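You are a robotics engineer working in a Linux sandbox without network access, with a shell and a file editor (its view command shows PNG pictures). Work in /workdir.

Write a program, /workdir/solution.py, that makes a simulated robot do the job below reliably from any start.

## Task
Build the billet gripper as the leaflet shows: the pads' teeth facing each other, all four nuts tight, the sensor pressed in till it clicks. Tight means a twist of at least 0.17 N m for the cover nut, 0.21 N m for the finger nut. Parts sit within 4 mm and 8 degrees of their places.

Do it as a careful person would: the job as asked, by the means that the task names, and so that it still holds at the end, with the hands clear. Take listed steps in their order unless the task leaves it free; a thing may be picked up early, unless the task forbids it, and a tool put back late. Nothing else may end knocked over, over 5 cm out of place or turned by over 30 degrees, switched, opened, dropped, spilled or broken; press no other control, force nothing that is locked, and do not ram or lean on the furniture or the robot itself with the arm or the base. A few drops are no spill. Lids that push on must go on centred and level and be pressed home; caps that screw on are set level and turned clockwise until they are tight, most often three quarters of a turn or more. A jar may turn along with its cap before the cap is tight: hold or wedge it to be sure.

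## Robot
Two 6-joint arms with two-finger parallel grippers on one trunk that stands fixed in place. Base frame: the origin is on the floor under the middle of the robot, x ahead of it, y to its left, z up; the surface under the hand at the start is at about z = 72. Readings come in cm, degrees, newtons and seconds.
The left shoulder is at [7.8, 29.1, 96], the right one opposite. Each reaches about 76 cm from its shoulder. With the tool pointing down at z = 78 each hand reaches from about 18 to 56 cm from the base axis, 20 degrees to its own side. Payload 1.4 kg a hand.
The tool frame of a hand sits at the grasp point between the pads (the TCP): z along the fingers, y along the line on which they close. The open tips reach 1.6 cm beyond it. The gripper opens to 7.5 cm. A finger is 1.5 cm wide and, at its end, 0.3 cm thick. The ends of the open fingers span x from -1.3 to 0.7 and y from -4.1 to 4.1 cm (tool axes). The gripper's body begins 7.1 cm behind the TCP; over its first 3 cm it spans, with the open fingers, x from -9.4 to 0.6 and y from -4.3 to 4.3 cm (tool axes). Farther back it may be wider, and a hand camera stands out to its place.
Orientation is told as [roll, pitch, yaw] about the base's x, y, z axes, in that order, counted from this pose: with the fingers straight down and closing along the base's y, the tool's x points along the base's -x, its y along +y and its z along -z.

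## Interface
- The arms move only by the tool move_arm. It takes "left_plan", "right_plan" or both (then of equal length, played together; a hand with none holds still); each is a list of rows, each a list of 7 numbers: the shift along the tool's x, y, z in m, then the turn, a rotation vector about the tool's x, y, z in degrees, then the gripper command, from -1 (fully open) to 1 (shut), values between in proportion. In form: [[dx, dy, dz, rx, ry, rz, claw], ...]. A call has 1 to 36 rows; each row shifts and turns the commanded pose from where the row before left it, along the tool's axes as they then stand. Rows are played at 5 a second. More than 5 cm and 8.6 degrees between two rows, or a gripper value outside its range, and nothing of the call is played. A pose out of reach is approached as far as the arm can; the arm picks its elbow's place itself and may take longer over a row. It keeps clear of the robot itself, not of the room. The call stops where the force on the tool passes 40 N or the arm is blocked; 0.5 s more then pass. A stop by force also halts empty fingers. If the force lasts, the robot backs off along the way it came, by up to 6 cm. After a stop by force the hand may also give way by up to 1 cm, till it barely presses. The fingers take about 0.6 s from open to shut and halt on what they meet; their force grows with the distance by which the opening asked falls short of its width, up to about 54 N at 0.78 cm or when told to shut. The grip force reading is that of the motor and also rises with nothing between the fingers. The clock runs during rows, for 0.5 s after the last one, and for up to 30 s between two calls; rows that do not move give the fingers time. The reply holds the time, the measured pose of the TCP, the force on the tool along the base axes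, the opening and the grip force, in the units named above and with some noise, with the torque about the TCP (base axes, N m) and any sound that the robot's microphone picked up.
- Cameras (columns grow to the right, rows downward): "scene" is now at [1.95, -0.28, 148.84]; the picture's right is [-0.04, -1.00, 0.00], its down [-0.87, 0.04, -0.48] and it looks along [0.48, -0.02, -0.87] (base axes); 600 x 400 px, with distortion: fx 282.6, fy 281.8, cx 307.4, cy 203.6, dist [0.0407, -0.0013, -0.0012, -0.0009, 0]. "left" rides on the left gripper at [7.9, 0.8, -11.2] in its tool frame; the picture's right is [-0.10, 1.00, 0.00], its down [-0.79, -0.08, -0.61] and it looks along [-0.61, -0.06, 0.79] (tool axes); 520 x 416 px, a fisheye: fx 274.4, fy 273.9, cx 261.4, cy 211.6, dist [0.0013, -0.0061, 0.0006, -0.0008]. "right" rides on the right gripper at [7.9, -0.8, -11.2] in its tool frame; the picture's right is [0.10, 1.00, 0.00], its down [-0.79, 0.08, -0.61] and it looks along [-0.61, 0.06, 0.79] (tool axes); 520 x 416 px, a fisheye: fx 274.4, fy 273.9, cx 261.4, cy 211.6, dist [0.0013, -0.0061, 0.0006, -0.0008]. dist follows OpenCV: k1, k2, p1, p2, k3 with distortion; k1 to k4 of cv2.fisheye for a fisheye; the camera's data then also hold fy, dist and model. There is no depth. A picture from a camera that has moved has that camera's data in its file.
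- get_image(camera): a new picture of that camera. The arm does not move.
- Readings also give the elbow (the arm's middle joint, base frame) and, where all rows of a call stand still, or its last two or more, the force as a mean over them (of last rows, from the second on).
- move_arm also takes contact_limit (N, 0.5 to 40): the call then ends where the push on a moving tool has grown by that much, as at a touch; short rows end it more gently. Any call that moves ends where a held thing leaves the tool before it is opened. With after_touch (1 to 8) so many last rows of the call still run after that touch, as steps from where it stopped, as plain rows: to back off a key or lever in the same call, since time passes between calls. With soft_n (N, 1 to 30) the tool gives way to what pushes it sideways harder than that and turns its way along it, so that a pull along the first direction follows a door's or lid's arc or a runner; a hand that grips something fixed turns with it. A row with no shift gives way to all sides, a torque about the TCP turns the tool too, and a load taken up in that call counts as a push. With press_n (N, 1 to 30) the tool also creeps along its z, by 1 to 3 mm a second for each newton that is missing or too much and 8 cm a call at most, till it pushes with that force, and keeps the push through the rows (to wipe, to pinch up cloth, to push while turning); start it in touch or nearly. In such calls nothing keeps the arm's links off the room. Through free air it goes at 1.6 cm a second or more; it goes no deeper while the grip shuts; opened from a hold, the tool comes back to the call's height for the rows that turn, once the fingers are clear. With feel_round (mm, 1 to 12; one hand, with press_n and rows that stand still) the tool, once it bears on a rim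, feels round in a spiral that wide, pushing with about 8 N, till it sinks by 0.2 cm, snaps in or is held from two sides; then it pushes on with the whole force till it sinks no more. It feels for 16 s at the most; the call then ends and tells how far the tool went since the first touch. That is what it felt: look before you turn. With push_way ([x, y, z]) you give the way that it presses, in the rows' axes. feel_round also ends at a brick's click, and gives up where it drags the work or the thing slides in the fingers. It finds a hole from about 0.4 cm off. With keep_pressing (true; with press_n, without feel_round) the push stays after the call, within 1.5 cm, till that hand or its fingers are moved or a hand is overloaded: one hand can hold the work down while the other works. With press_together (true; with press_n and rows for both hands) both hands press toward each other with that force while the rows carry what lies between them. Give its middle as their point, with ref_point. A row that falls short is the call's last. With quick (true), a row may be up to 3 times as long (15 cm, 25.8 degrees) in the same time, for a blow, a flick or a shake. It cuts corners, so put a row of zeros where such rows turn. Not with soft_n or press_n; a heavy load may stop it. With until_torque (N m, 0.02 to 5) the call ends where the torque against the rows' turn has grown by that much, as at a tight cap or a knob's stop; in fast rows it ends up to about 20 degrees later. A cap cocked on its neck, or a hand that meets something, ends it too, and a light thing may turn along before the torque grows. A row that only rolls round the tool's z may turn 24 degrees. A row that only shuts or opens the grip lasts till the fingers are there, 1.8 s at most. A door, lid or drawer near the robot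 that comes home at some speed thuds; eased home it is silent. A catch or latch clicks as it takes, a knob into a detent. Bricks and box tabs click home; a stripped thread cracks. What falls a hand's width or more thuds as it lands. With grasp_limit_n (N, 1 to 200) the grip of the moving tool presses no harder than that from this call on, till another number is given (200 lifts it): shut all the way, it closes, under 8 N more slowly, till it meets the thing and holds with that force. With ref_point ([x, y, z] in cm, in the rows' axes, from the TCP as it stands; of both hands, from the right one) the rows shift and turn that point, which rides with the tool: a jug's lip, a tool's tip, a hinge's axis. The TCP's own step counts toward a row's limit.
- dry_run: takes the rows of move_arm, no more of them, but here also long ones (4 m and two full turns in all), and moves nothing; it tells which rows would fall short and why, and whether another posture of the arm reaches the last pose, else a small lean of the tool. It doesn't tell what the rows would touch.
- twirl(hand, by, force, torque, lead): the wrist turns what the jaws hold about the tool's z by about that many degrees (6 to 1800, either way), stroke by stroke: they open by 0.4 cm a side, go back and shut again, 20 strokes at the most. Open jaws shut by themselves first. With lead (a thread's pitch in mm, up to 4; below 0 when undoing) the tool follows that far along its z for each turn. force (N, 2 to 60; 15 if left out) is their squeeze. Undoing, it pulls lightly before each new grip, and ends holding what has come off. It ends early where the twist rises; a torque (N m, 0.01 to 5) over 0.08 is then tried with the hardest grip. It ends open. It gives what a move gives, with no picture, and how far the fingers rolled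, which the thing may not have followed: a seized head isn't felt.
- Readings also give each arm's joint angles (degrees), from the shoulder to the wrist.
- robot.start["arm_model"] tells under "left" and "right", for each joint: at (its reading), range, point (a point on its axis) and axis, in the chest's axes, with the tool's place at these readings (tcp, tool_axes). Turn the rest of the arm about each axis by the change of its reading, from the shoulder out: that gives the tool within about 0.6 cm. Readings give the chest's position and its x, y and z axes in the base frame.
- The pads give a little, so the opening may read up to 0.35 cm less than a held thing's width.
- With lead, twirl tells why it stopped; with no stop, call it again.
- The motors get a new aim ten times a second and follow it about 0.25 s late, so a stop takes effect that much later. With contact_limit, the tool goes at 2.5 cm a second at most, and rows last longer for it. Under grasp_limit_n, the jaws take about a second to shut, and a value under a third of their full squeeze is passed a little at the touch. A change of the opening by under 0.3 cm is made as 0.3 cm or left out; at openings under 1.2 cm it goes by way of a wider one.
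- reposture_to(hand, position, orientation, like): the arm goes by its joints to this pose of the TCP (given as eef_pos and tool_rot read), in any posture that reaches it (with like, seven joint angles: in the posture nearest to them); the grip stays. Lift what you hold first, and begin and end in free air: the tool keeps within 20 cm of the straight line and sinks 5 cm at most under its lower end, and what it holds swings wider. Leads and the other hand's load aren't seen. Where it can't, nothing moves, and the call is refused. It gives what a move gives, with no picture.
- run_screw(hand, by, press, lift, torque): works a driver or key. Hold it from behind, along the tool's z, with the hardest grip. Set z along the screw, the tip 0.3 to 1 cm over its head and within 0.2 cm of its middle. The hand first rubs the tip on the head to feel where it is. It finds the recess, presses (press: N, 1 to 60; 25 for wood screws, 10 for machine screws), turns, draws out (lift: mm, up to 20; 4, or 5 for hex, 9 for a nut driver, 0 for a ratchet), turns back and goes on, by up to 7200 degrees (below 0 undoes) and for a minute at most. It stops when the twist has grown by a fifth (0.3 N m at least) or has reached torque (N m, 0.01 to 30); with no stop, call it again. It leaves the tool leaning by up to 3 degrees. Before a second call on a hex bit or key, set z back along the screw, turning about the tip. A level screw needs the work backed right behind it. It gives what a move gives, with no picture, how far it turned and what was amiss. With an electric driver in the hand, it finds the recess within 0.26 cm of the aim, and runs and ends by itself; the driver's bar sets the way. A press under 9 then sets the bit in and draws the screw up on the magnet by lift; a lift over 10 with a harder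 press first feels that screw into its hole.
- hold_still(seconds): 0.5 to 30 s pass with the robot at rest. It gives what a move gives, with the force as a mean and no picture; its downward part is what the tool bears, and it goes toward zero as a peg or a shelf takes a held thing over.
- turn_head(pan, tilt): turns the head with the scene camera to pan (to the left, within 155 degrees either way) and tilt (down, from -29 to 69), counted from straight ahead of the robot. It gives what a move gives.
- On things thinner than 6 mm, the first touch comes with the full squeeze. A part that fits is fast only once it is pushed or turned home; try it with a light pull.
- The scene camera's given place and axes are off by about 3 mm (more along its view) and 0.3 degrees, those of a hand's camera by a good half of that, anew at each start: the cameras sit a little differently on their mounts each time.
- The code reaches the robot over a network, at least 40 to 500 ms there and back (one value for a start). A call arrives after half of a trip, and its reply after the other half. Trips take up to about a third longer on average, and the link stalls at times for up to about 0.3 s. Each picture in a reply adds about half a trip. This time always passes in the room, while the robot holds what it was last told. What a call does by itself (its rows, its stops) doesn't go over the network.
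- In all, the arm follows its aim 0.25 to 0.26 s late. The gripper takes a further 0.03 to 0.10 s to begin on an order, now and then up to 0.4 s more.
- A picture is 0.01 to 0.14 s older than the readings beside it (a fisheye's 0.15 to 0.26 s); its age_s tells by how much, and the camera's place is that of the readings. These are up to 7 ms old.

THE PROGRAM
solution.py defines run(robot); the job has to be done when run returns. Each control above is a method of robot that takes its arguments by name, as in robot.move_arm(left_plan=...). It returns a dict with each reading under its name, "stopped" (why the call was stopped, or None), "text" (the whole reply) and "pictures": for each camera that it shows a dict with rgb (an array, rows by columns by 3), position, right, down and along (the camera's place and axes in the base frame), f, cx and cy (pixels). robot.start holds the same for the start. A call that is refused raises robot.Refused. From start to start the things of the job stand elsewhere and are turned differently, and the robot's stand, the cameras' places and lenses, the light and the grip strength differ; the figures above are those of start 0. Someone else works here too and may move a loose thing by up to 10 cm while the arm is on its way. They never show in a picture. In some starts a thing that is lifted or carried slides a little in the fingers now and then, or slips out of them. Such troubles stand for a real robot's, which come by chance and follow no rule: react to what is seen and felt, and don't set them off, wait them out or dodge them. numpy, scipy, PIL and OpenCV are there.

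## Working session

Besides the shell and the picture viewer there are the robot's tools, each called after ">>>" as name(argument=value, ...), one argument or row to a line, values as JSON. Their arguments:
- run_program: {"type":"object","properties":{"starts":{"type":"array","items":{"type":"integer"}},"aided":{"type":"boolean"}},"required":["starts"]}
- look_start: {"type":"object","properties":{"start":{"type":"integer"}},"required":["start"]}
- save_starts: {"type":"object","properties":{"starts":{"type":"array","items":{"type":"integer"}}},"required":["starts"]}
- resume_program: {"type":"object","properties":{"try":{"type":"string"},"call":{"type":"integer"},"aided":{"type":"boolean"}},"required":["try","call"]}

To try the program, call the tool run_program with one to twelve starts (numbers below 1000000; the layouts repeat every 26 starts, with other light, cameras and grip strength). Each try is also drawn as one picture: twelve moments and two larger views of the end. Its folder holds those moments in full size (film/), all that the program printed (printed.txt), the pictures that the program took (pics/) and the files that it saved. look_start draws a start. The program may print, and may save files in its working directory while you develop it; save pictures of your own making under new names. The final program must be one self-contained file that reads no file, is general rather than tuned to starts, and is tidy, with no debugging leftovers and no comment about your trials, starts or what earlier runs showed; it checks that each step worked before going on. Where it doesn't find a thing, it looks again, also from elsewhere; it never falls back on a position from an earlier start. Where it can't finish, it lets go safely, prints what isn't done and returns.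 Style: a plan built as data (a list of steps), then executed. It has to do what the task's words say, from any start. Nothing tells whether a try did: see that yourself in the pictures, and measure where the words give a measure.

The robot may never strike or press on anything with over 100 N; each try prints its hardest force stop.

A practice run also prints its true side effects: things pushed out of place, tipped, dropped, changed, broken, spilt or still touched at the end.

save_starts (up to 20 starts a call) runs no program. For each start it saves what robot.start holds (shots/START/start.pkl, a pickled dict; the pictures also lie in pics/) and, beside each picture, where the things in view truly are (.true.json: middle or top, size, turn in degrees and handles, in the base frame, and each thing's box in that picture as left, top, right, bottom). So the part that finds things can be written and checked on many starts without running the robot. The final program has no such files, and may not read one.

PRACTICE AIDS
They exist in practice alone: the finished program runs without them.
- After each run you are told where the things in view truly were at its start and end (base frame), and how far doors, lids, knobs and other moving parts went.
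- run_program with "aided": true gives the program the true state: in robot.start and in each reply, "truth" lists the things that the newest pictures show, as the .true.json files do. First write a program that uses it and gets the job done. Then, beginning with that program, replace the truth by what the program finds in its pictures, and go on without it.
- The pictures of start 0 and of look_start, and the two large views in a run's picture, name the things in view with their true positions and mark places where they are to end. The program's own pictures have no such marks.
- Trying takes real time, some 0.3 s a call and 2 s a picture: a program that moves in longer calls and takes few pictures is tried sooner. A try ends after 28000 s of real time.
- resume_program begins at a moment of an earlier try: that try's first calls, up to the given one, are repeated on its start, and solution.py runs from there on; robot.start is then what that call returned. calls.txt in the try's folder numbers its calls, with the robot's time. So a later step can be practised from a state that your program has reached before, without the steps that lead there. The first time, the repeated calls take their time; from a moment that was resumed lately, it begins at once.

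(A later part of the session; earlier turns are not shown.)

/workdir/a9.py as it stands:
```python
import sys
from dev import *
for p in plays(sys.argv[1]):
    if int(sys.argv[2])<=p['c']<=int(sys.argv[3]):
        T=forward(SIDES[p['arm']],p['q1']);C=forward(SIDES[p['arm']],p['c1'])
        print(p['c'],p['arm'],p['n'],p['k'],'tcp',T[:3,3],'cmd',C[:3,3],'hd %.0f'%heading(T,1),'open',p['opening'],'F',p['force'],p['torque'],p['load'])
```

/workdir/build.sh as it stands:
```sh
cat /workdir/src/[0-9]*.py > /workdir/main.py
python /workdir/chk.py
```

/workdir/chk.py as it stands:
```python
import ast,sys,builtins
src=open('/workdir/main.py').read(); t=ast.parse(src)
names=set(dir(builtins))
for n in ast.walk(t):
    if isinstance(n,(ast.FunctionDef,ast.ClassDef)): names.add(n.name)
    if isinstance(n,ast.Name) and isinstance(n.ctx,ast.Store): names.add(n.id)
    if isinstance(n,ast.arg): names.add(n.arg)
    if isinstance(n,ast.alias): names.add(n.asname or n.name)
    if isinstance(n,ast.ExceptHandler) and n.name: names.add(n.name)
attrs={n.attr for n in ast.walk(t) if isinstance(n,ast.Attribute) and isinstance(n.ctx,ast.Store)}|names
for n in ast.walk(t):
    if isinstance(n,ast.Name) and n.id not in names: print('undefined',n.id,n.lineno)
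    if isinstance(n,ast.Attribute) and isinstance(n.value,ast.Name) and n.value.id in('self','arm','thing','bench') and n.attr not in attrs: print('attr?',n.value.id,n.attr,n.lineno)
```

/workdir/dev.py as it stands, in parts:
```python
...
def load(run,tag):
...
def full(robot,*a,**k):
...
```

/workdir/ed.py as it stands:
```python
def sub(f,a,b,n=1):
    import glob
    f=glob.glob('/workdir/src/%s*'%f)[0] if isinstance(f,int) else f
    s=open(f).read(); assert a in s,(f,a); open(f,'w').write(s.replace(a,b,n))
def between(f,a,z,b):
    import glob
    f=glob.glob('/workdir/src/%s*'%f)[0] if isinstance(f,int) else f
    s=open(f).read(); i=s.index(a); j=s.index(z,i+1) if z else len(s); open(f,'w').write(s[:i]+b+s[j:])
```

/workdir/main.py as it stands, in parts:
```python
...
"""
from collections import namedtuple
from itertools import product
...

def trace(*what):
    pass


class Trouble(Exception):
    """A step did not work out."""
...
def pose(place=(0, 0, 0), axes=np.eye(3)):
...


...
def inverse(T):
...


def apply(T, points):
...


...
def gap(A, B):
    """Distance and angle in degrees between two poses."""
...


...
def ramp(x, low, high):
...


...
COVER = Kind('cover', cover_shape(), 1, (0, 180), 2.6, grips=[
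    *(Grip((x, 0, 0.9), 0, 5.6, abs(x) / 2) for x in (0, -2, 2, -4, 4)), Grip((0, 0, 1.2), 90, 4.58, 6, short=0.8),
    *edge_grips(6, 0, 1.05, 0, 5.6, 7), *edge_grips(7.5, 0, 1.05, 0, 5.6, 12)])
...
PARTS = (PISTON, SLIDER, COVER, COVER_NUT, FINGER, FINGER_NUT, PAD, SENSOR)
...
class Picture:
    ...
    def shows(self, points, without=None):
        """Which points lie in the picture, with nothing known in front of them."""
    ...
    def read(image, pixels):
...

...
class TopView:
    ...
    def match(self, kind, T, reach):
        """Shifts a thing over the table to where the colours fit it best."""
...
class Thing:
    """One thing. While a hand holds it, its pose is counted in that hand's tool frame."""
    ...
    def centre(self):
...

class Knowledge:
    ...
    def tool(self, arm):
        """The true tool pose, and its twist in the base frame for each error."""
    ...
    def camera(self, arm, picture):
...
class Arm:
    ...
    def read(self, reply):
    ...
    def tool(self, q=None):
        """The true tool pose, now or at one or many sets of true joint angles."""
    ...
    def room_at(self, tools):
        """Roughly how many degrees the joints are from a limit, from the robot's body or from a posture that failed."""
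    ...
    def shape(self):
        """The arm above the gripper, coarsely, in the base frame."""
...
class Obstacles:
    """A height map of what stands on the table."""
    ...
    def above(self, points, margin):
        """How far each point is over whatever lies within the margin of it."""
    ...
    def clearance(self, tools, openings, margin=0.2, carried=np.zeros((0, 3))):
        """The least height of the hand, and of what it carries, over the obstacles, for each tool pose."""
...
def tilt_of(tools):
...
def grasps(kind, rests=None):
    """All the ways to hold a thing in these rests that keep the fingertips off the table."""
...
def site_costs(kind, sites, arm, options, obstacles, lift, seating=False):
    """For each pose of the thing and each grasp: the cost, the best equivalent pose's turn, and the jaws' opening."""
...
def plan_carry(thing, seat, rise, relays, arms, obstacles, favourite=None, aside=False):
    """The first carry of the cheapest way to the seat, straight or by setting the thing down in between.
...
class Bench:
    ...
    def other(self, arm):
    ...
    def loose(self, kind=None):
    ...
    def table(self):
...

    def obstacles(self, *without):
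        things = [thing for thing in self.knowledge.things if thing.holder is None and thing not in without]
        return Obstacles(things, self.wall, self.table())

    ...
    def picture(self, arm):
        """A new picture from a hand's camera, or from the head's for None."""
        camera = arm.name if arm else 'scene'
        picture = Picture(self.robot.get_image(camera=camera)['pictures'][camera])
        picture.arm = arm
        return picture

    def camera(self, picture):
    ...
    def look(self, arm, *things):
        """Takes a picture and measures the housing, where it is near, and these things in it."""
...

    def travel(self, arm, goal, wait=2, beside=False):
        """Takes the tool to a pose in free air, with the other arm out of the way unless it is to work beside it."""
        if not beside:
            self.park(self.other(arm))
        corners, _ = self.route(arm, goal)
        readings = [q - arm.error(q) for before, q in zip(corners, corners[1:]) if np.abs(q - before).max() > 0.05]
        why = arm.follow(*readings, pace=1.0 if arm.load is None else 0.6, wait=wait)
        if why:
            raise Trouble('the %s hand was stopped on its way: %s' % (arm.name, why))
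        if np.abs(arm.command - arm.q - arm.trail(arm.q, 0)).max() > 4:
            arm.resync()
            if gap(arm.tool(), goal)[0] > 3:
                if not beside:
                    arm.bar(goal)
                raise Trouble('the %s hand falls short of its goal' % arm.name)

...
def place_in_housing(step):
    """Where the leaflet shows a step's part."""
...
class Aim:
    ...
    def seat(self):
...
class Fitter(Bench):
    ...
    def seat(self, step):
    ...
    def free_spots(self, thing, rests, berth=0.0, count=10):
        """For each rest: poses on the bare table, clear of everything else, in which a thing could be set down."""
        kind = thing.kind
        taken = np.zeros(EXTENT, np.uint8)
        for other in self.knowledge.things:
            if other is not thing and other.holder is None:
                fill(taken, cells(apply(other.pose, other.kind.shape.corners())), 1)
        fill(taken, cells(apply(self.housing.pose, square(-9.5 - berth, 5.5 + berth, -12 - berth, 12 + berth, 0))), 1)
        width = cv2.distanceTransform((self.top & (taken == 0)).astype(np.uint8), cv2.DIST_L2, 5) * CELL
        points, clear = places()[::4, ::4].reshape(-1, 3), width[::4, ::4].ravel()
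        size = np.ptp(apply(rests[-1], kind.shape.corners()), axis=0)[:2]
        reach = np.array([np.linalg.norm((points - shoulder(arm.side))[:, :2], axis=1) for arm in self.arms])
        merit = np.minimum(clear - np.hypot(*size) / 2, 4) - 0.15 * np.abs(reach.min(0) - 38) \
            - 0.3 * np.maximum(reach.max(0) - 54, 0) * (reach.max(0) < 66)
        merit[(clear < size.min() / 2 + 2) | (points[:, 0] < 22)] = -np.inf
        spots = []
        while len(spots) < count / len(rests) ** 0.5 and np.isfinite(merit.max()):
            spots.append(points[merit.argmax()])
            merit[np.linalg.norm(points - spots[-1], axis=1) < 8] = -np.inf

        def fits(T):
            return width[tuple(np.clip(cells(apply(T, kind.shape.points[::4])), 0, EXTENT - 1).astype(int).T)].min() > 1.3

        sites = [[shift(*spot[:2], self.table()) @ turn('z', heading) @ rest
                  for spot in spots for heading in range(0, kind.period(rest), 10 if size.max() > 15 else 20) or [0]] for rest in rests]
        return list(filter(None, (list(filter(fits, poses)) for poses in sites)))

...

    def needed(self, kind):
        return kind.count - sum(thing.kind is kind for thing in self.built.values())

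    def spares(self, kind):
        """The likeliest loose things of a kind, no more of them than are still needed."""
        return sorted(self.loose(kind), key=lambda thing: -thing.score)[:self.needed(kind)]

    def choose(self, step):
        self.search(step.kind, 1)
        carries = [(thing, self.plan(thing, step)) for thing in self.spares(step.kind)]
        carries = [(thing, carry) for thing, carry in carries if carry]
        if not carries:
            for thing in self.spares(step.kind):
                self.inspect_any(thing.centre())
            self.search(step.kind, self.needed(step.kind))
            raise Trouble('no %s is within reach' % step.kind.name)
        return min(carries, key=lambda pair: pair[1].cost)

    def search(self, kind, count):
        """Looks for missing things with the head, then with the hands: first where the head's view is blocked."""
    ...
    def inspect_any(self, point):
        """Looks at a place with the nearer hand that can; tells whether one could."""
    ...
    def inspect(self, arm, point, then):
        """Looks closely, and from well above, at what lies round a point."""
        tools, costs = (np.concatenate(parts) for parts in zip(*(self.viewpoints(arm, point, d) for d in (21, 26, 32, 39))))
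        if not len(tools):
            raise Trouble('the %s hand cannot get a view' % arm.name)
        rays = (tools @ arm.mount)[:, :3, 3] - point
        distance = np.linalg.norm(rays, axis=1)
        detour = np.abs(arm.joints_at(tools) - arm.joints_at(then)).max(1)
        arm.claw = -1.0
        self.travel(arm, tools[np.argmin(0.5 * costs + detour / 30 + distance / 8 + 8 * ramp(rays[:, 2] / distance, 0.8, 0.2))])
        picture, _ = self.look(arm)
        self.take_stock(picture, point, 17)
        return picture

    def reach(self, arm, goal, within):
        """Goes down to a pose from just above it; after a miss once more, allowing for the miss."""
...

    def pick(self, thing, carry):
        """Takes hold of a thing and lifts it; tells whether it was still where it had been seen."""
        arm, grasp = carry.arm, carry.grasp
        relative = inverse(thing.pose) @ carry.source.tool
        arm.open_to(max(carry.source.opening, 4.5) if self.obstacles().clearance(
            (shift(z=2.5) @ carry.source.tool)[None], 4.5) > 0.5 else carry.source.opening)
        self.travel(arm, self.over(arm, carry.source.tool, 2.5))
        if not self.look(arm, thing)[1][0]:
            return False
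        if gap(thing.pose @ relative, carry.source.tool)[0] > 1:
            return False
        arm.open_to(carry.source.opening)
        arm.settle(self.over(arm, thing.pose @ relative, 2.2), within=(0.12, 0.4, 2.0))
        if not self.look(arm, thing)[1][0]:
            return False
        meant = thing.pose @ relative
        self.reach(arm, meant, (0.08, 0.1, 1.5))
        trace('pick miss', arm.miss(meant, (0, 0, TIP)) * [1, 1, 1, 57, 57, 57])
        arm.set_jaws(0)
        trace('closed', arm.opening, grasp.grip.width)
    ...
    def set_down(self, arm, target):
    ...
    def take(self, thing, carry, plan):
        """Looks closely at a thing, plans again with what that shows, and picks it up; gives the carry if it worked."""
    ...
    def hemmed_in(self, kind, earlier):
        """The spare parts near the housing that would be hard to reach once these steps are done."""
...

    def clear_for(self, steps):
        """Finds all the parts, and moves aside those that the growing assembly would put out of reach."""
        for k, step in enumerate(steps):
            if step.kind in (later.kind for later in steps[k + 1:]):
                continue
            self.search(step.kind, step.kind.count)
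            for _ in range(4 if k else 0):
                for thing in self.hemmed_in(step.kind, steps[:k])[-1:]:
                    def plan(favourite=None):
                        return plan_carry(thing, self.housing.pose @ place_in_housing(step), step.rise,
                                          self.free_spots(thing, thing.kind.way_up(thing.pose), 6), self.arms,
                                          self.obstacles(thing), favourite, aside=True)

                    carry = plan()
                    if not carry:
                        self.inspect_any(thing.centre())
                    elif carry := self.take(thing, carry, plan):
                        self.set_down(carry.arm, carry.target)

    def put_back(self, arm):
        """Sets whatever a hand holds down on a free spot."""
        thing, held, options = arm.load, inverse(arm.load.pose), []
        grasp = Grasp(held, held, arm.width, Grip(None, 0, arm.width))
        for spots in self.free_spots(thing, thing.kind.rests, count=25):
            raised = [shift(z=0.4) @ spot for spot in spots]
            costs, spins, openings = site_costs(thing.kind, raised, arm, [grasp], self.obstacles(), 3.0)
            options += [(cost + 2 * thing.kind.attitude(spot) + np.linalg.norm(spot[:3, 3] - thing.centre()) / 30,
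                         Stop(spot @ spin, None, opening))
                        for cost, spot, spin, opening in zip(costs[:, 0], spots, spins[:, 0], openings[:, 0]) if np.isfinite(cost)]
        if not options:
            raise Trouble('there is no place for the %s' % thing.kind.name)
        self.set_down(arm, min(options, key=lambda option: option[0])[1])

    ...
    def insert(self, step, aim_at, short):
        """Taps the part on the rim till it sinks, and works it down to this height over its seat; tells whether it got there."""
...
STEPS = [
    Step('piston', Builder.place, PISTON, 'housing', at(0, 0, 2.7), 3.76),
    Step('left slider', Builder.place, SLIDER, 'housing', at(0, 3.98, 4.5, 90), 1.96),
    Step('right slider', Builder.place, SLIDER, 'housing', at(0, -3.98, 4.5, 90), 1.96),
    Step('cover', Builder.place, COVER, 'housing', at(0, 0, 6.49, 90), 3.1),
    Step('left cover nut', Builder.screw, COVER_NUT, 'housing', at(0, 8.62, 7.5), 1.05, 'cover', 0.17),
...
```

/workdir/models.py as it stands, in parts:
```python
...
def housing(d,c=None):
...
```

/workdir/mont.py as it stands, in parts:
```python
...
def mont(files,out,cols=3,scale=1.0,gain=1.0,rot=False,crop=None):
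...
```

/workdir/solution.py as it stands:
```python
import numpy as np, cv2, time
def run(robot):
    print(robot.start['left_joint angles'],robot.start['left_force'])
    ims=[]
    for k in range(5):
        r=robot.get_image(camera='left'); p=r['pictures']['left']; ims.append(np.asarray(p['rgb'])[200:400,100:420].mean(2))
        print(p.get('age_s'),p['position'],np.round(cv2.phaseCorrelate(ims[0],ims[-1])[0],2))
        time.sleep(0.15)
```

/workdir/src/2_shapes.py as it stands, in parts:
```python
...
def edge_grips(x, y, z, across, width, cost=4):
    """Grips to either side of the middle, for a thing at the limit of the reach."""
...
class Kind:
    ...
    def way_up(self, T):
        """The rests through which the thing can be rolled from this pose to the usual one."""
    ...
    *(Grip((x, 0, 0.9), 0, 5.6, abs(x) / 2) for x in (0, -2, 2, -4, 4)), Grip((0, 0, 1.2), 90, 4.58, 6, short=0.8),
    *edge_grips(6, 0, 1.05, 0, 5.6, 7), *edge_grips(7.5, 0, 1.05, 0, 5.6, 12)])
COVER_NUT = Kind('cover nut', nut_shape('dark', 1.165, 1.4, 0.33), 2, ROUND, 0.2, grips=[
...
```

```bash
cd /workdir; cat > a19.py <<'E'
from dev import *
np.set_printoptions(precision=1)
def src(b,t,ob): return np.array([site_costs(t.kind,[t.pose],a,grasps(t.kind),ob,2.5)[0].min() for a in b.arms])
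for tag in ('0','t408'):
    b=load('053_start15',tag)
    for t in b.loose():
        if np.linalg.norm(t.centre()[:2]-(61,11))<6:
            k=max(j for j,s in enumerate(STEPS) if s.kind is t.kind)
            later=Obstacles([b.housing]+[Thing(s.kind,b.housing.pose@place_in_housing(s),None) for s in STEPS[:k]],b.wall,b.table())
            print(tag,t.kind.name,t.centre(),'now',src(b,t,b.obstacles(t)),'later',src(b,t,later),'noloose',src(b,t,b.obstacles(*b.loose())),'nowall',src(b,t,Obstacles([x for x in b.knowledge.things if x is not t],[],b.table())))
import glob
tag=sorted(glob.glob('runs/053_start25/state_t*'))[0].split('_')[-1][:-4]
for tag in ('0',tag):
  b=load('053_start25',tag); print([b.knowledge.errors[a.slot][[3,30]] for a in b.arms])
  for t in b.loose(COVER):
    print(tag,t.centre(),t.score,'now',src(b,t,b.obstacles(t)),'noloose',src(b,t,b.obstacles(*b.loose())),'nowall',src(b,t,Obstacles([x for x in b.knowledge.things if x is not t],[],b.table())))
    G=grasps(COVER); ob=b.obstacles(t); sp=b.free_spots(t,COVER.rests); print(len(sp[0]),np.unique([s[:2,3].round() for s in sp[0]],axis=0).tolist())
    for a in b.arms:
        c=site_costs(COVER,[t.pose],a,G,ob,2.5)[0][0]; r=site_costs(COVER,sp[0],a,G,ob,3)[0]; e=site_costs(COVER,[b.seat(STEPS[3])],a,G,ob,3.4,True)[0][0]
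        print(a.name,'seat',e.min(),'relay any',np.isfinite(r).any(1).sum(),[(G[g].grip.point[0],round(c[g],1),int(tilt_of(G[g].tool)),int(np.isfinite(r[:,g]).sum())) for g in np.flatnonzero(np.isfinite(c))])
E
python a19.py 2>&1 | sed 's/np.float64//g' | cut -c1-420
```

```text
0 cover nut [63.4 14.5 72.6] now [1.7 inf] later [ 2. inf] noloose [1.7 inf] nowall [1.7 inf]
0 finger nut [58.9  8.7 72.7] now [ 1. inf] later [inf inf] noloose [ 1. inf] nowall [ 1. inf]
t408 cover nut [63.2 14.  72.6] now [inf inf] later [2.1 inf] noloose [2.1 inf] nowall [inf inf]
t408 finger nut [58.7  8.1 72.6] now [inf inf] later [inf inf] noloose [ 2. inf] nowall [inf inf]
t408 cover [58.7 10.9 72.4] now [inf inf] later [3.8 inf] noloose [4.3 inf] nowall [inf inf]
[array([5.1, 1.6]), array([-1.4, -0.1])]
0 [67.3 -5.3 72.3] 0.8379788778284181 now [inf inf] noloose [inf inf] nowall [inf 5.8]
50 [[32.0, -42.0], [40.0, -46.0], [77.0, 4.0], [85.0, 2.0]]
left seat 3.328471178129016 relay any 7 []
right seat 0.042821147911495654 relay any 14 []
0 [ 16.4 -10.9  72.3] 0.48992858498715003 now [inf inf] noloose [inf inf] nowall [inf inf]
28 [[32.0, -42.0], [40.0, -46.0], [85.0, 1.0]]
left seat 3.328471178129016 relay any 1 []
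right seat 0.042821147911495654 relay any 14 []
[array([5. , 1.6]), array([-1.3, -0. ])]
t221 [67.2 -5.4 72.3] 0.8605979732997995 now [inf inf] noloose [inf inf] nowall [inf 5.7]
56 [[32.0, -21.0], [34.0, -32.0], [36.0, -40.0], [36.0, 5.0], [41.0, -47.0], [77.0, 4.0]]
left seat inf relay any 19 []
right seat 0.04098453923574848 relay any 38 []
t221 [ 16.2 -20.5  72.3] 0.46805965197904575 now [inf inf] noloose [inf inf] nowall [inf inf]
38 [[32.0, -21.0], [34.0, -32.0], [36.0, -40.0], [36.0, 5.0], [41.0, -47.0]]
left seat inf relay any 14 []
right seat 0.04098453923574848 relay any 38 []
```

```bash
cd /workdir; cat > a20.py <<'E'
from dev import *
from mont import mont
import glob,json
b=load('053_start25','t221'); ob=b.obstacles()
im=np.clip((ob.heights-71.5)*22,0,255).astype(np.uint8); im=cv2.cvtColor(im,cv2.COLOR_GRAY2BGR)
top=cv2.resize(b.top.astype(np.uint8),im.shape[1::-1],interpolation=0); im[...,1]+=((top>0)&(im[...,0]<20)).astype(np.uint8)*50
im=im[100:560,170:780][::-1,::-1]
s=cv2.imread(sorted(glob.glob('runs/053_start25/pics/*scene.png'))[2]); s=cv2.resize(s[40:330,110:500],None,fx=1.9,fy=1.9,interpolation=2)
mont([s,np.ascontiguousarray(im)],'v.png',2)
for t in json.load(open(glob.glob('shots/25/pics/*scene.true.json')[0])):
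    if 'leaf' in t['name']: print(t)
print(apply(inverse(b.housing.pose),b.wall[0]).round(1)[:,:2].tolist())
E
python a20.py
```

```text
Traceback (most recent call last):
  File "/workdir/a20.py", line 11, in <module>
    if 'leaf' in t['name']: print(t)
                 ~^^^^^^^^
TypeError: string indices must be integers, not 'str'
```

View /workdir/v.png

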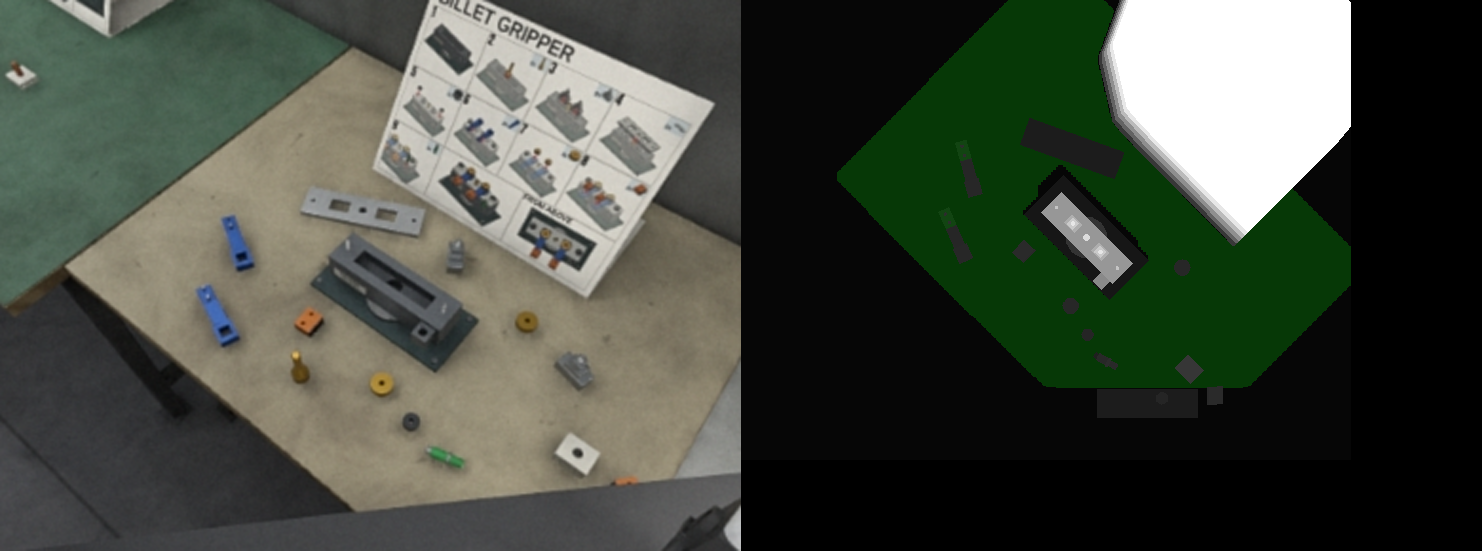

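```bash
cd /workdir; cp -r src src_053; cat > e1.py <<'E'
from ed import *
sub(1,"from collections import namedtuple","import time\nfrom collections import namedtuple")
sub(2,"*edge_grips(6, 0, 1.05, 0, 5.6, 7), *edge_grips(7.5, 0, 1.05, 0, 5.6, 12)])","*edge_grips(6, 0, 1.05, 0, 5.6, 7), *edge_grips(7.5, 0, 1.05, 0, 5.6, 12), *edge_grips(7.8, 0, 1.2, 90, 4.39, 9)])")
sub(6,'''        """A new picture from a hand's camera, or from the head's for None."""
''','''        """A new picture from a hand's camera, or from the head's for None, once the arm has stopped swaying."""
        time.sleep(0.3)
''')
sub(6,"def travel(self, arm, goal, wait=2, beside=False):","def travel(self, arm, goal, wait=3, beside=False):")
sub(6,'''    def obstacles(self, *without):
        things = [thing for thing in self.knowledge.things if thing.holder is None and thing not in without]
''','''    def needed(self, kind):
        return kind.count - sum(thing.kind is kind for thing in self.knowledge.things if thing.fitted or thing.holder)

    def spares(self, kind):
        """The likeliest loose things of a kind, no more of them than are still needed."""
        return sorted(self.loose(kind), key=lambda thing: -thing.score)[:self.needed(kind)]

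    def standing(self):
        """All that stands on the table, without the doubtful finds of a kind whose number is full."""
        return [thing for thing in self.knowledge.things if thing.holder is None
                and (thing.fitted or thing.score > 0.58 and self.needed(thing.kind) or thing in self.spares(thing.kind))]

    def obstacles(self, *without):
        things = [thing for thing in self.standing() if thing not in without]
''')
between(7,"    def needed(self, kind):","    def choose(self, step):","")
sub(7,'''        for other in self.knowledge.things:
            if other is not thing and other.holder is None:
''','''        for other in self.standing():
            if other is not thing:
''')
sub(7,'''            self.search(step.kind, self.needed(step.kind))
''','''            self.search(step.kind, self.needed(step.kind))
            self.make_room(step.kind)
''')
sub(7,'''        arm.claw = -1.0
        self.travel(arm, tools[np.argmin(0.5 * costs + detour / 30 + distance / 8 + 8 * ramp(rays[:, 2] / distance, 0.8, 0.2))])
''','''        sight = self.obstacles(*self.loose()).above(point + rays[:, None] * np.linspace(0.08, 0.6, 20)[:, None], 0.8).min(1)
        arm.claw = -1.0
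        self.travel(arm, tools[np.argmin(0.5 * costs + detour / 30 + distance / 8 + 8 * ramp(rays[:, 2] / distance, 0.8, 0.2)
                                         + 5 * ramp(sight, 1, -2))])
''')
sub(7,'''        if not self.look(arm, thing)[1][0]:
            return False
        if gap(thing.pose @ relative, carry.source.tool)[0] > 1:
            return False
''','''        if self.gone(arm, thing) or gap(thing.pose @ relative, carry.source.tool)[0] > 1:
            return False
''')
sub(7,'''        if not self.look(arm, thing)[1][0]:
            return False
        meant =''','''        if self.gone(arm, thing):
            return False
        meant =''')
sub(7,'''    def pick(self, thing, carry):''','''    def gone(self, arm, thing):
        """Looks at a thing; tells whether its place is in view and it is not there."""
        picture, (seen,) = self.look(arm, thing)
        points = apply(inverse(self.camera(picture)) @ thing.pose, thing.kind.shape.points)
        return not seen and picture.shows(points, thing).mean() > 0.5

    def pick(self, thing, carry):''')
between(7,"    def clear_for(self, steps):","    def put_back(self, arm):",'''    def move_aside(self, thing):
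        """Sets a part down well away from the housing and from the others; tells whether that could be planned."""
        step = next(step for step in STEPS[::-1] if step.kind is thing.kind)

        def plan(favourite=None):
            return plan_carry(thing, self.housing.pose @ place_in_housing(step), step.rise,
                              self.free_spots(thing, thing.kind.way_up(thing.pose), 6), self.arms,
                              self.obstacles(thing), favourite, aside=True)

        planned = plan()
        if planned and (carry := self.take(thing, planned, plan)):
            self.set_down(carry.arm, carry.target)
        return bool(planned)

    def make_room(self, kind):
        """Moves aside a part that lies next to a spare one of this kind."""
        for thing in self.spares(kind):
            others = [other for part in PARTS for other in self.spares(part) if other is not thing]
            distances = [np.linalg.norm(apply(other.pose, other.kind.shape.points) - thing.centre(), axis=1).min() for other in others]
            for k in np.argsort(distances):
                if distances[k] < 9 + kind.size.max() / 2 and self.move_aside(others[k]):
                    return

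    def clear_for(self, steps):
        """Finds all the parts, and moves aside those that the growing assembly would put out of reach."""
        for k, step in enumerate(steps):
            if step.kind in (later.kind for later in steps[k + 1:]):
                continue
            self.search(step.kind, step.kind.count)
            for _ in range(4 if k else 0):
                for thing in self.hemmed_in(step.kind, steps[:k])[-1:]:
                    if not self.move_aside(thing):
                        self.inspect_any(thing.centre())

''')
E
python e1.py; sh build.sh; cat > a21.py <<'E'
from dev import *
for run,tag,k in (('053_start25','t221',3),('053_start25','0',3),('053_start15','t408',5)):
    b=load(run,tag)
    for t in b.spares(STEPS[k].kind):
        c=b.plan(t,STEPS[k]); print(run,t.centre(),c and (round(c.cost,1),c.arm.name,c.grasp.grip,tilt_of(c.source.tool),c.target.thing[:3,3],c.source.opening))
E
python a21.py
```

```text
053_start25 [67.21 -5.35 72.31] (np.float64(14.9), 'left', Grip(point=(-7.8, 0, 1.2), across=90, width=4.39, cost=9, skew=0, short=None, endwise=False), np.float64(50.00000000000001), array([36.  ,  5.  , 71.81]), np.float64(5.99))
053_start25 [67.29 -5.3  72.3 ] None
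053_start15 [63.23 14.03 72.56] (np.float64(3.1), 'left', Grip(point=(0, 0, 1.05), across=0, width=2.4, cost=0, skew=0, short=0, endwise=False), np.float64(40.00000000000001), array([50.98,  5.29, 79.48]), np.float64(4.0))
```

```bash
cd /workdir; cat > mksol.py <<'E'
import re,ast
s=open('main.py').read()
s=s.replace("def trace(*what):\n    pass\n\n\n","")
s='\n'.join(l for l in s.split('\n') if not re.match(r"\s*trace\(",l))
assert 'trace' not in s; ast.parse(s)
open('final.py','w').write(s); print(len(s.split('\n')),'lines; longest',max(map(len,s.split('\n'))))
E
python mksol.py; cat > devsol.py <<'E'
import sys; sys.path.insert(0,"/workdir")
from dev import *
def run(robot): full(robot)
E
cp devsol.py solution.py
```

```text
2392 lines; longest 136
```

>>> run_program(
  starts=[15,19,25,26,28,29],
  aided=true,
)

```text
start 15: the program ran to its end; ended at 2181 s after 1261 calls; force stops 0; side effects: none; picture: runs/056_start15/film.png
truly, at the start (base frame, cm): wedge piston middle [31.2, 31.7, 75.4], turned -16.0 degrees; cover plate middle [35.9, 50.2, 72.5], turned 168.0 degrees; jaw slider middle [74.9, -5.6, 74.8], turned -64.0 degrees; gripper finger middle [33.2, 12.2, 72.8], turned -52.0 degrees; toothed pad middle [54.1, 31.7, 72.8], turned 121.0 degrees; jaw slider middle [56.6, -4.8, 74.8], turned 82.0 degrees; gripper finger middle [52.7, 45.3, 72.8], turned -179.0 degrees; toothed pad middle [33.6, -7.7, 72.8], turned 27.0 degrees; cover nut middle [47.0, -13.7, 72.7], turned -18.0 degrees; finger nut middle [58.4, 8.2, 72.7], turned 38.0 degrees; cover nut middle [63.1, 14.0, 72.7], turned 20.0 degrees; finger nut middle [30.1, -24.1, 72.7], turned 115.0 degrees; jaw sensor middle [48.9, -4.4, 72.8], turned -100.0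 degrees; short billet middle [39.8, -42.5, 73.6], turned -87.0 degrees; short billet middle [39.8, -51.0, 73.6], turned -94.0 degrees; short billet middle [52.8, -42.5, 73.6], turned 88.0 degrees
truly, at the end (base frame, cm): wedge piston middle [50.8, 14.0, 78.2], turned -11.0 degrees; cover plate middle [50.8, 14.1, 79.1], turned 90.0 degrees; gripper finger middle [46.8, 18.1, 80.4], turned -91.0 degrees; toothed pad middle [43.1, 17.7, 80.9], turned -92.0 degrees; jaw slider middle [50.8, 18.0, 79.4], turned 89.0 degrees; gripper finger middle [46.8, 10.0, 80.4], turned -89.0 degrees; toothed pad middle [43.1, 10.3, 80.9], turned 89.0 degrees; cover nut middle [50.8, 22.6, 80.3], turned 17.0 degrees; finger nut middle [50.7, 18.0, 81.9], turned 53.0 degrees; cover nut middle [50.8, 5.4, 80.3], turned 37.0 degrees; finger nut middle [50.7, 10.1, 81.9], turned 161.0 degrees; jaw sensor middle [46.7, 5.8, 78.8], turned 104.0 degrees; short billet middle [39.8, -51.0, 73.6], turned -94.0 degrees; short billet middle [39.8, -42.5, 73.6], turned -87.0 degrees; short billet middle [52.8, -51.0, 73.6], turned -92.0 degrees; short billet middle [52.8, -42.5, 73.6], turned 88.0 degrees
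Trouble: the left hand was stopped: stopped in row 6 (left hand): the held thing left the tool; the commanded 
OFF: right slider [0.  7.9 0.1]; right pad [-0.  -0.2  0. ] | cpu 155 real 1232 MB 1341

start 19: the program ran to its end; ended at 2283 s after 986 calls; force stops 0; side effects: none; picture: runs/056_start19/film.png
truly, at the start (base frame, cm): wedge piston middle [38.2, 29.9, 75.4], turned 68.0 degrees; cover plate middle [57.8, 30.2, 72.5], turned -52.0 degrees; jaw slider middle [53.0, -6.8, 74.8], turned -7.0 degrees; gripper finger middle [41.0, 53.9, 72.8], turned -120.0 degrees; toothed pad middle [33.9, -21.9, 72.8], turned 137.0 degrees; jaw slider middle [60.2, -20.1, 74.8], turned 65.0 degrees; gripper finger middle [50.3, 46.3, 72.8], turned 86.0 degrees; toothed pad middle [29.0, -4.3, 72.8], turned 105.0 degrees; cover nut middle [60.0, 5.4, 72.7], turned 104.0 degrees; finger nut middle [59.4, -4.4, 72.7], turned 9.0 degrees; cover nut middle [36.7, 21.3, 72.7], turned -114.0 degrees; finger nut middle [34.8, 2.2, 72.7], turned -136.0 degrees; jaw sensor middle [44.2, -6.2, 72.8], turned -45.0 degrees; short billet middle [39.8, -42.5, 73.6], turned -87.0 degrees; short billet middle [39.8, -51.0, 73.6], turned -94.0 degrees; short billet middle [52.8, -42.5, 73.6], turned 88.0 degrees
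truly, at the end (base frame, cm): wedge piston middle [50.8, 14.1, 78.2], turned 54.0 degrees; cover plate middle [50.8, 14.1, 79.1], turned -90.0 degrees; jaw slider middle [50.8, 18.0, 79.4], turned -89.0 degrees; gripper finger middle [46.8, 18.0, 80.4], turned -90.0 degrees; toothed pad middle [43.2, 10.6, 80.9], turned 88.0 degrees; gripper finger middle [46.8, 10.1, 80.4], turned -91.0 degrees; toothed pad middle [43.1, 17.6, 80.9], turned -93.0 degrees; cover nut middle [50.8, 5.4, 80.3], turned 76.0 degrees; finger nut middle [50.7, 10.1, 81.9], turned 26.0 degrees; cover nut middle [50.8, 22.6, 80.3], turned -65.0 degrees; finger nut middle [50.7, 18.0, 81.9], turned -66.0 degrees; jaw sensor middle [46.7, 5.8, 78.8], turned 103.0 degrees; short billet middle [39.8, -51.0, 73.6], turned -94.0 degrees; short billet middle [39.8, -42.5, 73.6], turned -87.0 degrees; short billet middle [52.8, -51.0, 73.6], turned -92.0 degrees; short billet middle [52.8, -42.5, 73.6], turned 88.0 degrees

OFF: right slider [0.  7.9 0.1] | cpu 136 real 1273 MB 1378

start 25: the program ran to its end; ended at 2295 s after 1202 calls; force stops 1, the hardest at 40 N; side effects: none; picture: runs/056_start25/film.png
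truly, at the start (base frame, cm): wedge piston middle [38.6, 6.0, 75.4], turned 137.0 degrees; cover plate middle [67.2, -5.5, 72.5], turned 70.0 degrees; jaw slider middle [35.0, -32.0, 74.8], turned 30.0 degrees; gripper finger middle [63.1, 15.2, 72.8], turned 105.0 degrees; toothed pad middle [46.8, 4.3, 72.8], turned -132.0 degrees; jaw slider middle [56.0, -19.0, 74.8], turned -13.0 degrees; gripper finger middle [49.9, 18.0, 72.8], turned 114.0 degrees; toothed pad middle [17.9, -34.0, 72.8], turned 92.0 degrees; cover nut middle [17.4, -23.4, 72.7], turned 163.0 degrees; finger nut middle [43.4, -27.4, 72.7], turned 13.0 degrees; cover nut middle [30.0, -8.4, 72.7], turned 72.0 degrees; finger nut middle [35.7, -5.1, 72.7], turned 39.0 degrees; jaw sensor middle [24.9, -12.1, 72.8], turned 150.0 degrees
truly, at the end (base frame, cm): wedge piston middle [49.3, -8.4, 78.2], turned 122.0 degrees; cover plate middle [49.4, -8.3, 79.1], turned 45.0 degrees; jaw slider middle [46.5, -11.2, 79.4], turned 45.0 degrees; gripper finger middle [43.7, -8.4, 80.4], turned -136.0 degrees; toothed pad middle [46.4, -0.4, 80.9], turned -136.0 degrees; jaw slider middle [52.1, -5.5, 79.4], turned 45.0 degrees; gripper finger middle [49.4, -2.7, 80.4], turned -136.0 degrees; toothed pad middle [41.4, -5.5, 80.9], turned 43.0 degrees; cover nut middle [43.3, -14.4, 80.3], turned -141.0 degrees; finger nut middle [52.1, -5.5, 81.9], turned 52.0 degrees; cover nut middle [55.4, -2.3, 80.3], turned 39.0 degrees; finger nut middle [46.4, -11.1, 81.9], turned 45.0 degrees; jaw sensor middle [40.7, -11.2, 78.8], turned 59.0 degrees; short billet middle [10.8, -49.7, 73.6], turned 43.0 degrees; short billet middle [4.8, -55.7, 73.6], turned -137.0 degrees; short billet middle [1.6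, -40.5, 73.6], turned -132.0 degrees
Trouble: the left hand does not get down to its place.
OFF:  | cpu 189 real 1298 MB 1341

start 26: the program ran to its end; ended at 2204 s after 1152 calls; force stops 0; side effects: none; picture: runs/056_start26/film.png
truly, at the start (base frame, cm): wedge piston middle [43.3, 30.2, 75.4], turned 148.0 degrees; cover plate middle [57.0, 30.2, 72.5], turned -58.0 degrees; jaw slider middle [47.1, -27.3, 74.8], turned -29.0 degrees; gripper finger middle [39.0, 17.6, 72.8], turned 94.0 degrees; toothed pad middle [33.6, -4.4, 72.8], turned -162.0 degrees; jaw slider middle [72.5, -29.4, 74.8], turned -133.0 degrees; gripper finger middle [40.1, 24.7, 72.8], turned -99.0 degrees; toothed pad middle [56.7, -36.6, 72.8], turned -154.0 degrees; cover nut middle [62.9, -18.6, 72.7], turned 8.0 degrees; finger nut middle [29.8, -33.5, 72.7], turned 145.0 degrees; cover nut middle [34.5, 11.5, 72.7], turned -35.0 degrees; finger nut middle [35.8, -32.0, 72.7], turned 116.0 degrees; jaw sensor middle [28.8, -19.5, 72.8], turned -141.0 degrees; short billet middle [39.8, -57.5, 73.6], turned -87.0 degrees; short billet middle [39.8, -66.0, 73.6], turned -94.0 degrees; short billet middle [52.8, -57.5, 73.6], turned 88.0 degrees
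truly, at the end (base frame, cm): wedge piston middle [50.9, -1.0, 78.2], turned 119.0 degrees; cover plate middle [50.9, -1.0, 79.1], turned -90.0 degrees; jaw slider middle [50.8, 2.9, 79.4], turned -90.0 degrees; gripper finger middle [46.9, -5.0, 80.4], turned -91.0 degrees; toothed pad middle [43.1, 2.6, 80.9], turned -92.0 degrees; jaw slider middle [50.8, -5.0, 79.4], turned -90.0 degrees; gripper finger middle [46.9, 2.9, 80.4], turned -91.0 degrees; toothed pad middle [43.1, -4.5, 80.9], turned 89.0 degrees; cover nut middle [50.8, -9.6, 80.3], turned 20.0 degrees; finger nut middle [50.7, -5.0, 81.9], turned -139.0 degrees; cover nut middle [50.8, 7.6, 80.3], turned -17.0 degrees; finger nut middle [50.7, 2.9, 81.9], turned 148.0 degrees; jaw sensor middle [46.7, -9.2, 78.8], turned 107.0 degrees; short billet middle [39.8, -57.5, 73.6], turned -87.0 degrees; short billet middle [39.8, -66.0, 73.6], turned -94.0 degrees; short billet middle [52.8, -57.5, 73.6], turned 88.0 degrees
Trouble: no free way for the left hand.
OFF: left finger nut [-0.2 -0.1  0.1]; right finger nut [-0.2 -0.   0.1] | cpu 126 real 1202 MB 1076

start 28: the program ran to its end; ended at 1927 s after 1101 calls; force stops 0; side effects: none; picture: runs/056_start28/film.png
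truly, at the start (base frame, cm): wedge piston middle [60.2, 24.7, 75.4], turned -122.0 degrees; cover plate middle [39.0, 44.0, 72.5], turned 175.0 degrees; jaw slider middle [61.2, -0.6, 74.8], turned 127.0 degrees; gripper finger middle [36.5, 26.5, 72.8], turned 140.0 degrees; toothed pad middle [51.2, -8.0, 72.8], turned -100.0 degrees; jaw slider middle [38.3, -25.3, 74.8], turned 48.0 degrees; gripper finger middle [56.8, 37.0, 72.8], turned 106.0 degrees; toothed pad middle [58.5, -28.3, 72.8], turned -116.0 degrees; cover nut middle [62.4, 12.1, 72.7], turned 141.0 degrees; finger nut middle [35.1, -14.8, 72.7], turned 116.0 degrees; cover nut middle [37.7, 17.7, 72.7], turned 149.0 degrees; finger nut middle [40.3, 0.6, 72.7], turned -36.0 degrees; jaw sensor middle [44.0, -14.4, 72.8], turned -147.0 degrees; short billet middle [39.8, -47.5, 73.6], turned -87.0 degrees; short billet middle [39.8, -56.0, 73.6], turned -94.0 degrees; short billet middle [52.8, -47.5, 73.6], turned 88.0 degrees
truly, at the end (base frame, cm): wedge piston middle [50.9, 9.0, 78.2], turned -148.0 degrees; cover plate middle [50.9, 8.9, 79.1], turned 90.0 degrees; gripper finger middle [46.9, 12.9, 80.4], turned -90.0 degrees; toothed pad middle [43.2, 12.5, 80.9], turned -91.0 degrees; jaw slider middle [50.8, 13.0, 79.4], turned 90.0 degrees; gripper finger middle [46.8, 5.0, 80.4], turned -91.0 degrees; toothed pad middle [43.1, 5.5, 80.9], turned 88.0 degrees; cover nut middle [50.8, 0.4, 80.3], turned 170.0 degrees; finger nut middle [50.7, 13.0, 81.9], turned -179.0 degrees; cover nut middle [50.8, 17.6, 80.3], turned -156.0 degrees; finger nut middle [50.7, 5.0, 81.9], turned -53.0 degrees; jaw sensor middle [46.7, 0.8, 78.8], turned 116.0 degrees; short billet middle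 [39.8, -56.0, 73.6], turned -94.0 degrees; short billet middle [39.8, -47.5, 73.6], turned -87.0 degrees; short billet middle [52.8, -56.0, 73.6], turned -92.0 degrees; short billet middle [52.8, -47.5, 73.6], turned 88.0 degrees
Trouble: no free way for the right hand.
OFF: right slider [-0.1  8.1  0.1]; left finger nut [-0.2  0.1  0.1]; right finger nut [-0.2  0.1  0.1]; right pad [-0.1  0.2  0. ] | cpu 130 real 1100 MB 1195

start 29: the program ran to its end; ended at 2386 s after 1324 calls; force stops 0; side effects: none; picture: runs/056_start29/film.png
truly, at the start (base frame, cm): wedge piston middle [45.3, 18.2, 75.4], turned 107.0 degrees; cover plate middle [57.9, 32.5, 72.5], turned -64.0 degrees; jaw slider middle [71.9, -1.2, 74.8], turned 99.0 degrees; gripper finger middle [37.8, 22.4, 72.8], turned -34.0 degrees; toothed pad middle [64.5, -33.0, 72.8], turned -13.0 degrees; jaw slider middle [70.6, -16.5, 74.8], turned 92.0 degrees; gripper finger middle [67.5, 13.3, 72.8], turned 31.0 degrees; toothed pad middle [55.2, -13.2, 72.8], turned 101.0 degrees; cover nut middle [38.1, 2.1, 72.7], turned 152.0 degrees; finger nut middle [34.1, -21.4, 72.7], turned -177.0 degrees; cover nut middle [47.7, -17.5, 72.7], turned -34.0 degrees; finger nut middle [44.6, -26.3, 72.7], turned 42.0 degrees; jaw sensor middle [44.6, -2.0, 72.8], turned -144.0 degrees; short billet middle [44.8, -52.5, 73.6], turned -87.0 degrees; short billet middle [44.8, -61.0, 73.6], turned -94.0 degrees; short billet middle [57.8, -52.5, 73.6], turned 88.0 degrees
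truly, at the end (base frame, cm): wedge piston middle [55.9, 4.0, 78.2], turned 92.0 degrees; cover plate middle [55.8, 4.1, 79.1], turned -91.0 degrees; jaw slider middle [55.8, 7.9, 79.4], turned 91.0 degrees; gripper finger middle [51.8, 7.9, 80.4], turned -91.0 degrees; toothed pad middle [48.1, 0.6, 80.9], turned 90.0 degrees; gripper finger middle [51.8, 0.1, 80.4], turned -90.0 degrees; toothed pad middle [48.1, 7.6, 80.9], turned -93.0 degrees; cover nut middle [55.8, 12.6, 80.3], turned -177.0 degrees; finger nut middle [55.7, 7.9, 81.9], turned -151.0 degrees; cover nut middle [55.8, -4.6, 80.3], turned -32.0 degrees; finger nut middle [55.7, 0.1, 81.9], turned 65.0 degrees; jaw sensor middle [51.7, -4.2, 78.8], turned 108.0 degrees; short billet middle [44.8, -52.5, 73.6], turned -87.0 degrees; short billet middle [44.8, -61.0, 73.6], turned -94.0 degrees; short billet middle [57.8, -52.5, 73.6], turned 88.0 degrees; short billet middle [57.8, -61.0, 73.6], turned -92.0 degrees
Trouble: the left hand was stopped on its way: stopped in row 4 (left hand): the held thing left the tool; the
OFF: left finger nut [-0.1 -0.2  0.1] | cpu 171 real 1365 MB 1131
```

```bash
cd /workdir; grep -n -B6 -A6 "^Trouble" runs/056_start25/log.txt | cut -c1-260; for k in 26 28; do grep -n -B2 -A16 "^Trouble" runs/056_start$k/log.txt | grep -vE '\^\^|~~' | cut -c1-170; done
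```

```text
64-== saved 3 at call 196 time 392.1 real 261
65-   TRUE jaw slider [46.5, -11.2, 79.4] 44.0 0
66-   TRUE jaw slider [52.3, -5.5, 79.4] 45.0 0
67-   #197 dry_run: ['every row is in reach']
68-#201 carry cover left 14.23 relay Grip(point=(-7.8, 0, 1.2), across=90, width=4.39, cost=9, skew=0, short=None, endwise=False) 49.99 50.0
69-  #203 l sees cover q0.76 n361 blur 2.6 surprise 5.0
70:Trouble: the left hand does not get down to its place.
71-== saved t207 at call 207 time 413.7 real 274
72-#215 carry cover left 14.5 relay Grip(point=(-7.8, 0, 1.2), across=90, width=4.39, cost=9, skew=0, short=None, endwise=False) 54.98 55.0
73-#223 pick miss [-0.03  0.02 -0.02 -0.1   0.12 -0.06]
74-#224 closed 4.3 4.39
75-#237 carry cover right -0.62 final Grip(point=(0, 0, 0.9), across=0, width=5.6, cost=0.0, skew=0, short=0, endwise=False) 15.12 15.02
76-#246 pick miss [ 0.09  0.05  0.01  0.01 -0.05  0.02]
1:Trouble: no free way for the left hand.
2-== saved t19 at call 19 time 38.7 real 32
3-Traceback (most recent call last):
4-  File "/workdir/main.py", line 2198, in get_ready
5-    self.calibrate(arm)
7-  File "/workdir/main.py", line 1637, in calibrate
8-    self.travel(arm, tools[k])
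10-  File "/workdir/main.py", line 1595, in travel
11-    corners, _ = self.route(arm, goal)
13-  File "/workdir/main.py", line 1588, in route
14-    raise Trouble('no free way for the %s hand' % arm.name)
15-main.Trouble: no free way for the left hand
16-== saved 0 at call 57 time 139.6 real 83
17-stock: housing 1.00 [50.8 -0.9 76.2] 0; finger nut 0.88 [ 35.9 -31.7  72.5] 0; finger nut 0.88 [ 29.9 -33.2  72.5] 0; cover 0.85 [56.7 30.5 72.3] 122; pad 0.83 [33.8 -
1:Trouble: no free way for the right hand.
2-== saved t38 at call 38 time 79.2 real 54
3-Traceback (most recent call last):
4-  File "/workdir/main.py", line 2198, in get_ready
5-    self.calibrate(arm)
7-  File "/workdir/main.py", line 1637, in calibrate
8-    self.travel(arm, tools[k])
10-  File "/workdir/main.py", line 1595, in travel
11-    corners, _ = self.route(arm, goal)
13-  File "/workdir/main.py", line 1588, in route
14-    raise Trouble('no free way for the %s hand' % arm.name)
15-main.Trouble: no free way for the right hand
16-== saved 0 at call 76 time 171.4 real 104
17-stock: housing 1.00 [50.9  9.  76.3] -0; finger nut 0.87 [ 35.  -14.9  72.7] 0; finger nut 0.87 [40.3  0.6 72.7] 0; cover 0.86 [39.  44.  72.4] 175; pad 0.85 [ 58.5 -2
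```

```bash
cd /workdir; python a9.py 056_start25 201 224 | cut -c1-200; grep -n "stop" runs/056_start25/log.txt | cut -c1-300|head; python - <<'E'
from dev import *
for run,tag,n in (('056_start26','t19',0),('056_start28','t38',1)):
    b=load(run,tag); a=b.arms[n]; print(a.q,a.room_at(a.tool()),b.obstacles().clearance(a.tool()[None],7.5,1.2),b.knowledge.errors[a.slot][[0,1,2,3,4,5,30]])
E
```

```text
202 left 2 {'pace': 1.0, 'wait': 3} tcp [69.14  1.85 77.94] cmd [68.78  1.88 76.63] hd 71 open 6.0 F [-1.4, 0.4, 1.5] [0.0, 0.05, 0.01] None
204 left 1 {'pace': 0.4, 'wait': 1} tcp [69.45  1.76 77.43] cmd [69.05  1.91 76.29] hd 71 open 6.0 F [0.4, -0.4, 0.8] [0.0, 0.04, -0.01] None
206 left 2 {} tcp [70.42  1.38 76.97] cmd [69.32  1.9  74.57] hd 70 open 6.0 F [-10.6, 4.4, 2.9] [-0.05, -0.1, 0.02] None
209 left 4 {'wait': 2} tcp [68.69  1.95 80.46] cmd [68.62  1.96 80.78] hd 70 open 6.0 F [9.0, -3.2, -0.4] [0.01, 0.02, -0.03] None
211 left 2 {'pace': 1.0, 'wait': 0} tcp [21.56 55.14 99.07] cmd [21.43 55.03 99.32] hd 149 open 6.0 F [2.9, 4.0, 1.0] [0.05, 0.03, 0.0] None
214 left 2 {'pace': 1.0, 'wait': 3} tcp [57.08  2.26 85.85] cmd [57.09  2.09 86.52] hd 53 open 7.5 F [7.8, -2.7, 0.9] [-0.01, 0.04, 0.01] None
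216 left 3 {'pace': 1.0, 'wait': 3} tcp [69.01  1.8  78.31] cmd [68.67  2.09 76.75] hd 70 open 6.0 F [0.5, -1.0, 1.0] [0.0, 0.04, -0.01] None
218 left 1 {'pace': 0.4, 'wait': 1} tcp [68.83  2.11 77.31] cmd [68.73  2.29 76.36] hd 70 open 6.0 F [-2.9, 1.2, 0.9] [0.02, 0.03, -0.01] None
219 left 1 {'pace': 0.4, 'wait': 1} tcp [69.09  2.01 77.57] cmd [69.01  2.17 76.72] hd 70 open 6.0 F [0.4, -0.9, 0.6] [0.03, 0.06, -0.04] None
221 left 2 {} tcp [69.02  1.81 75.57] cmd [68.83  1.76 74.7 ] hd 70 open 6.0 F [-8.3, 3.1, 1.8] [0.01, -0.07, -0.04] None
222 left 1 {'pace': 0.4, 'wait': 1} tcp [69.51  1.61 76.2 ] cmd [69.33  1.53 75.35] hd 70 open 6.0 F [-1.9, 0.2, 1.2] [0.08, 0.01, 0.04] None
223 left 1 {'pace': 0.4, 'wait': 1} tcp [69.19  1.78 75.63] cmd [68.87  1.89 74.68] hd 70 open 6.0 F [-4.0, 2.0, 1.0] [-0.02, -0.04, -0.01] None
224 left 0 {'wait': 2, 'grasp_limit_n': 200} tcp [69.18  1.76 75.62] cmd [68.87  1.89 74.68] hd 71 open 4.3 F [-5.4, 3.6, 1.9] [-0.05, -0.05, -0.02] None
373:   #904 move_arm: ['stopped in row 2 (right hand): the force on the tool passed its limit at 40 N (the readings are from after the stop); the commanded pose is now the measured one']
[ 52.91  27.38 114.8    3.96 126.7   44.02] 25.292460448140766 [10.23] [ 0.16 -0.12  0.3  -1.81  0.39 -3.34 -0.62]
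[ 62.62  67.9   37.79  67.78 138.29  79.7 ] 20.12679364825614 [9.28] [ 0.17 -0.28  0.24 -1.83  0.53 -0.47 -0.65]
```

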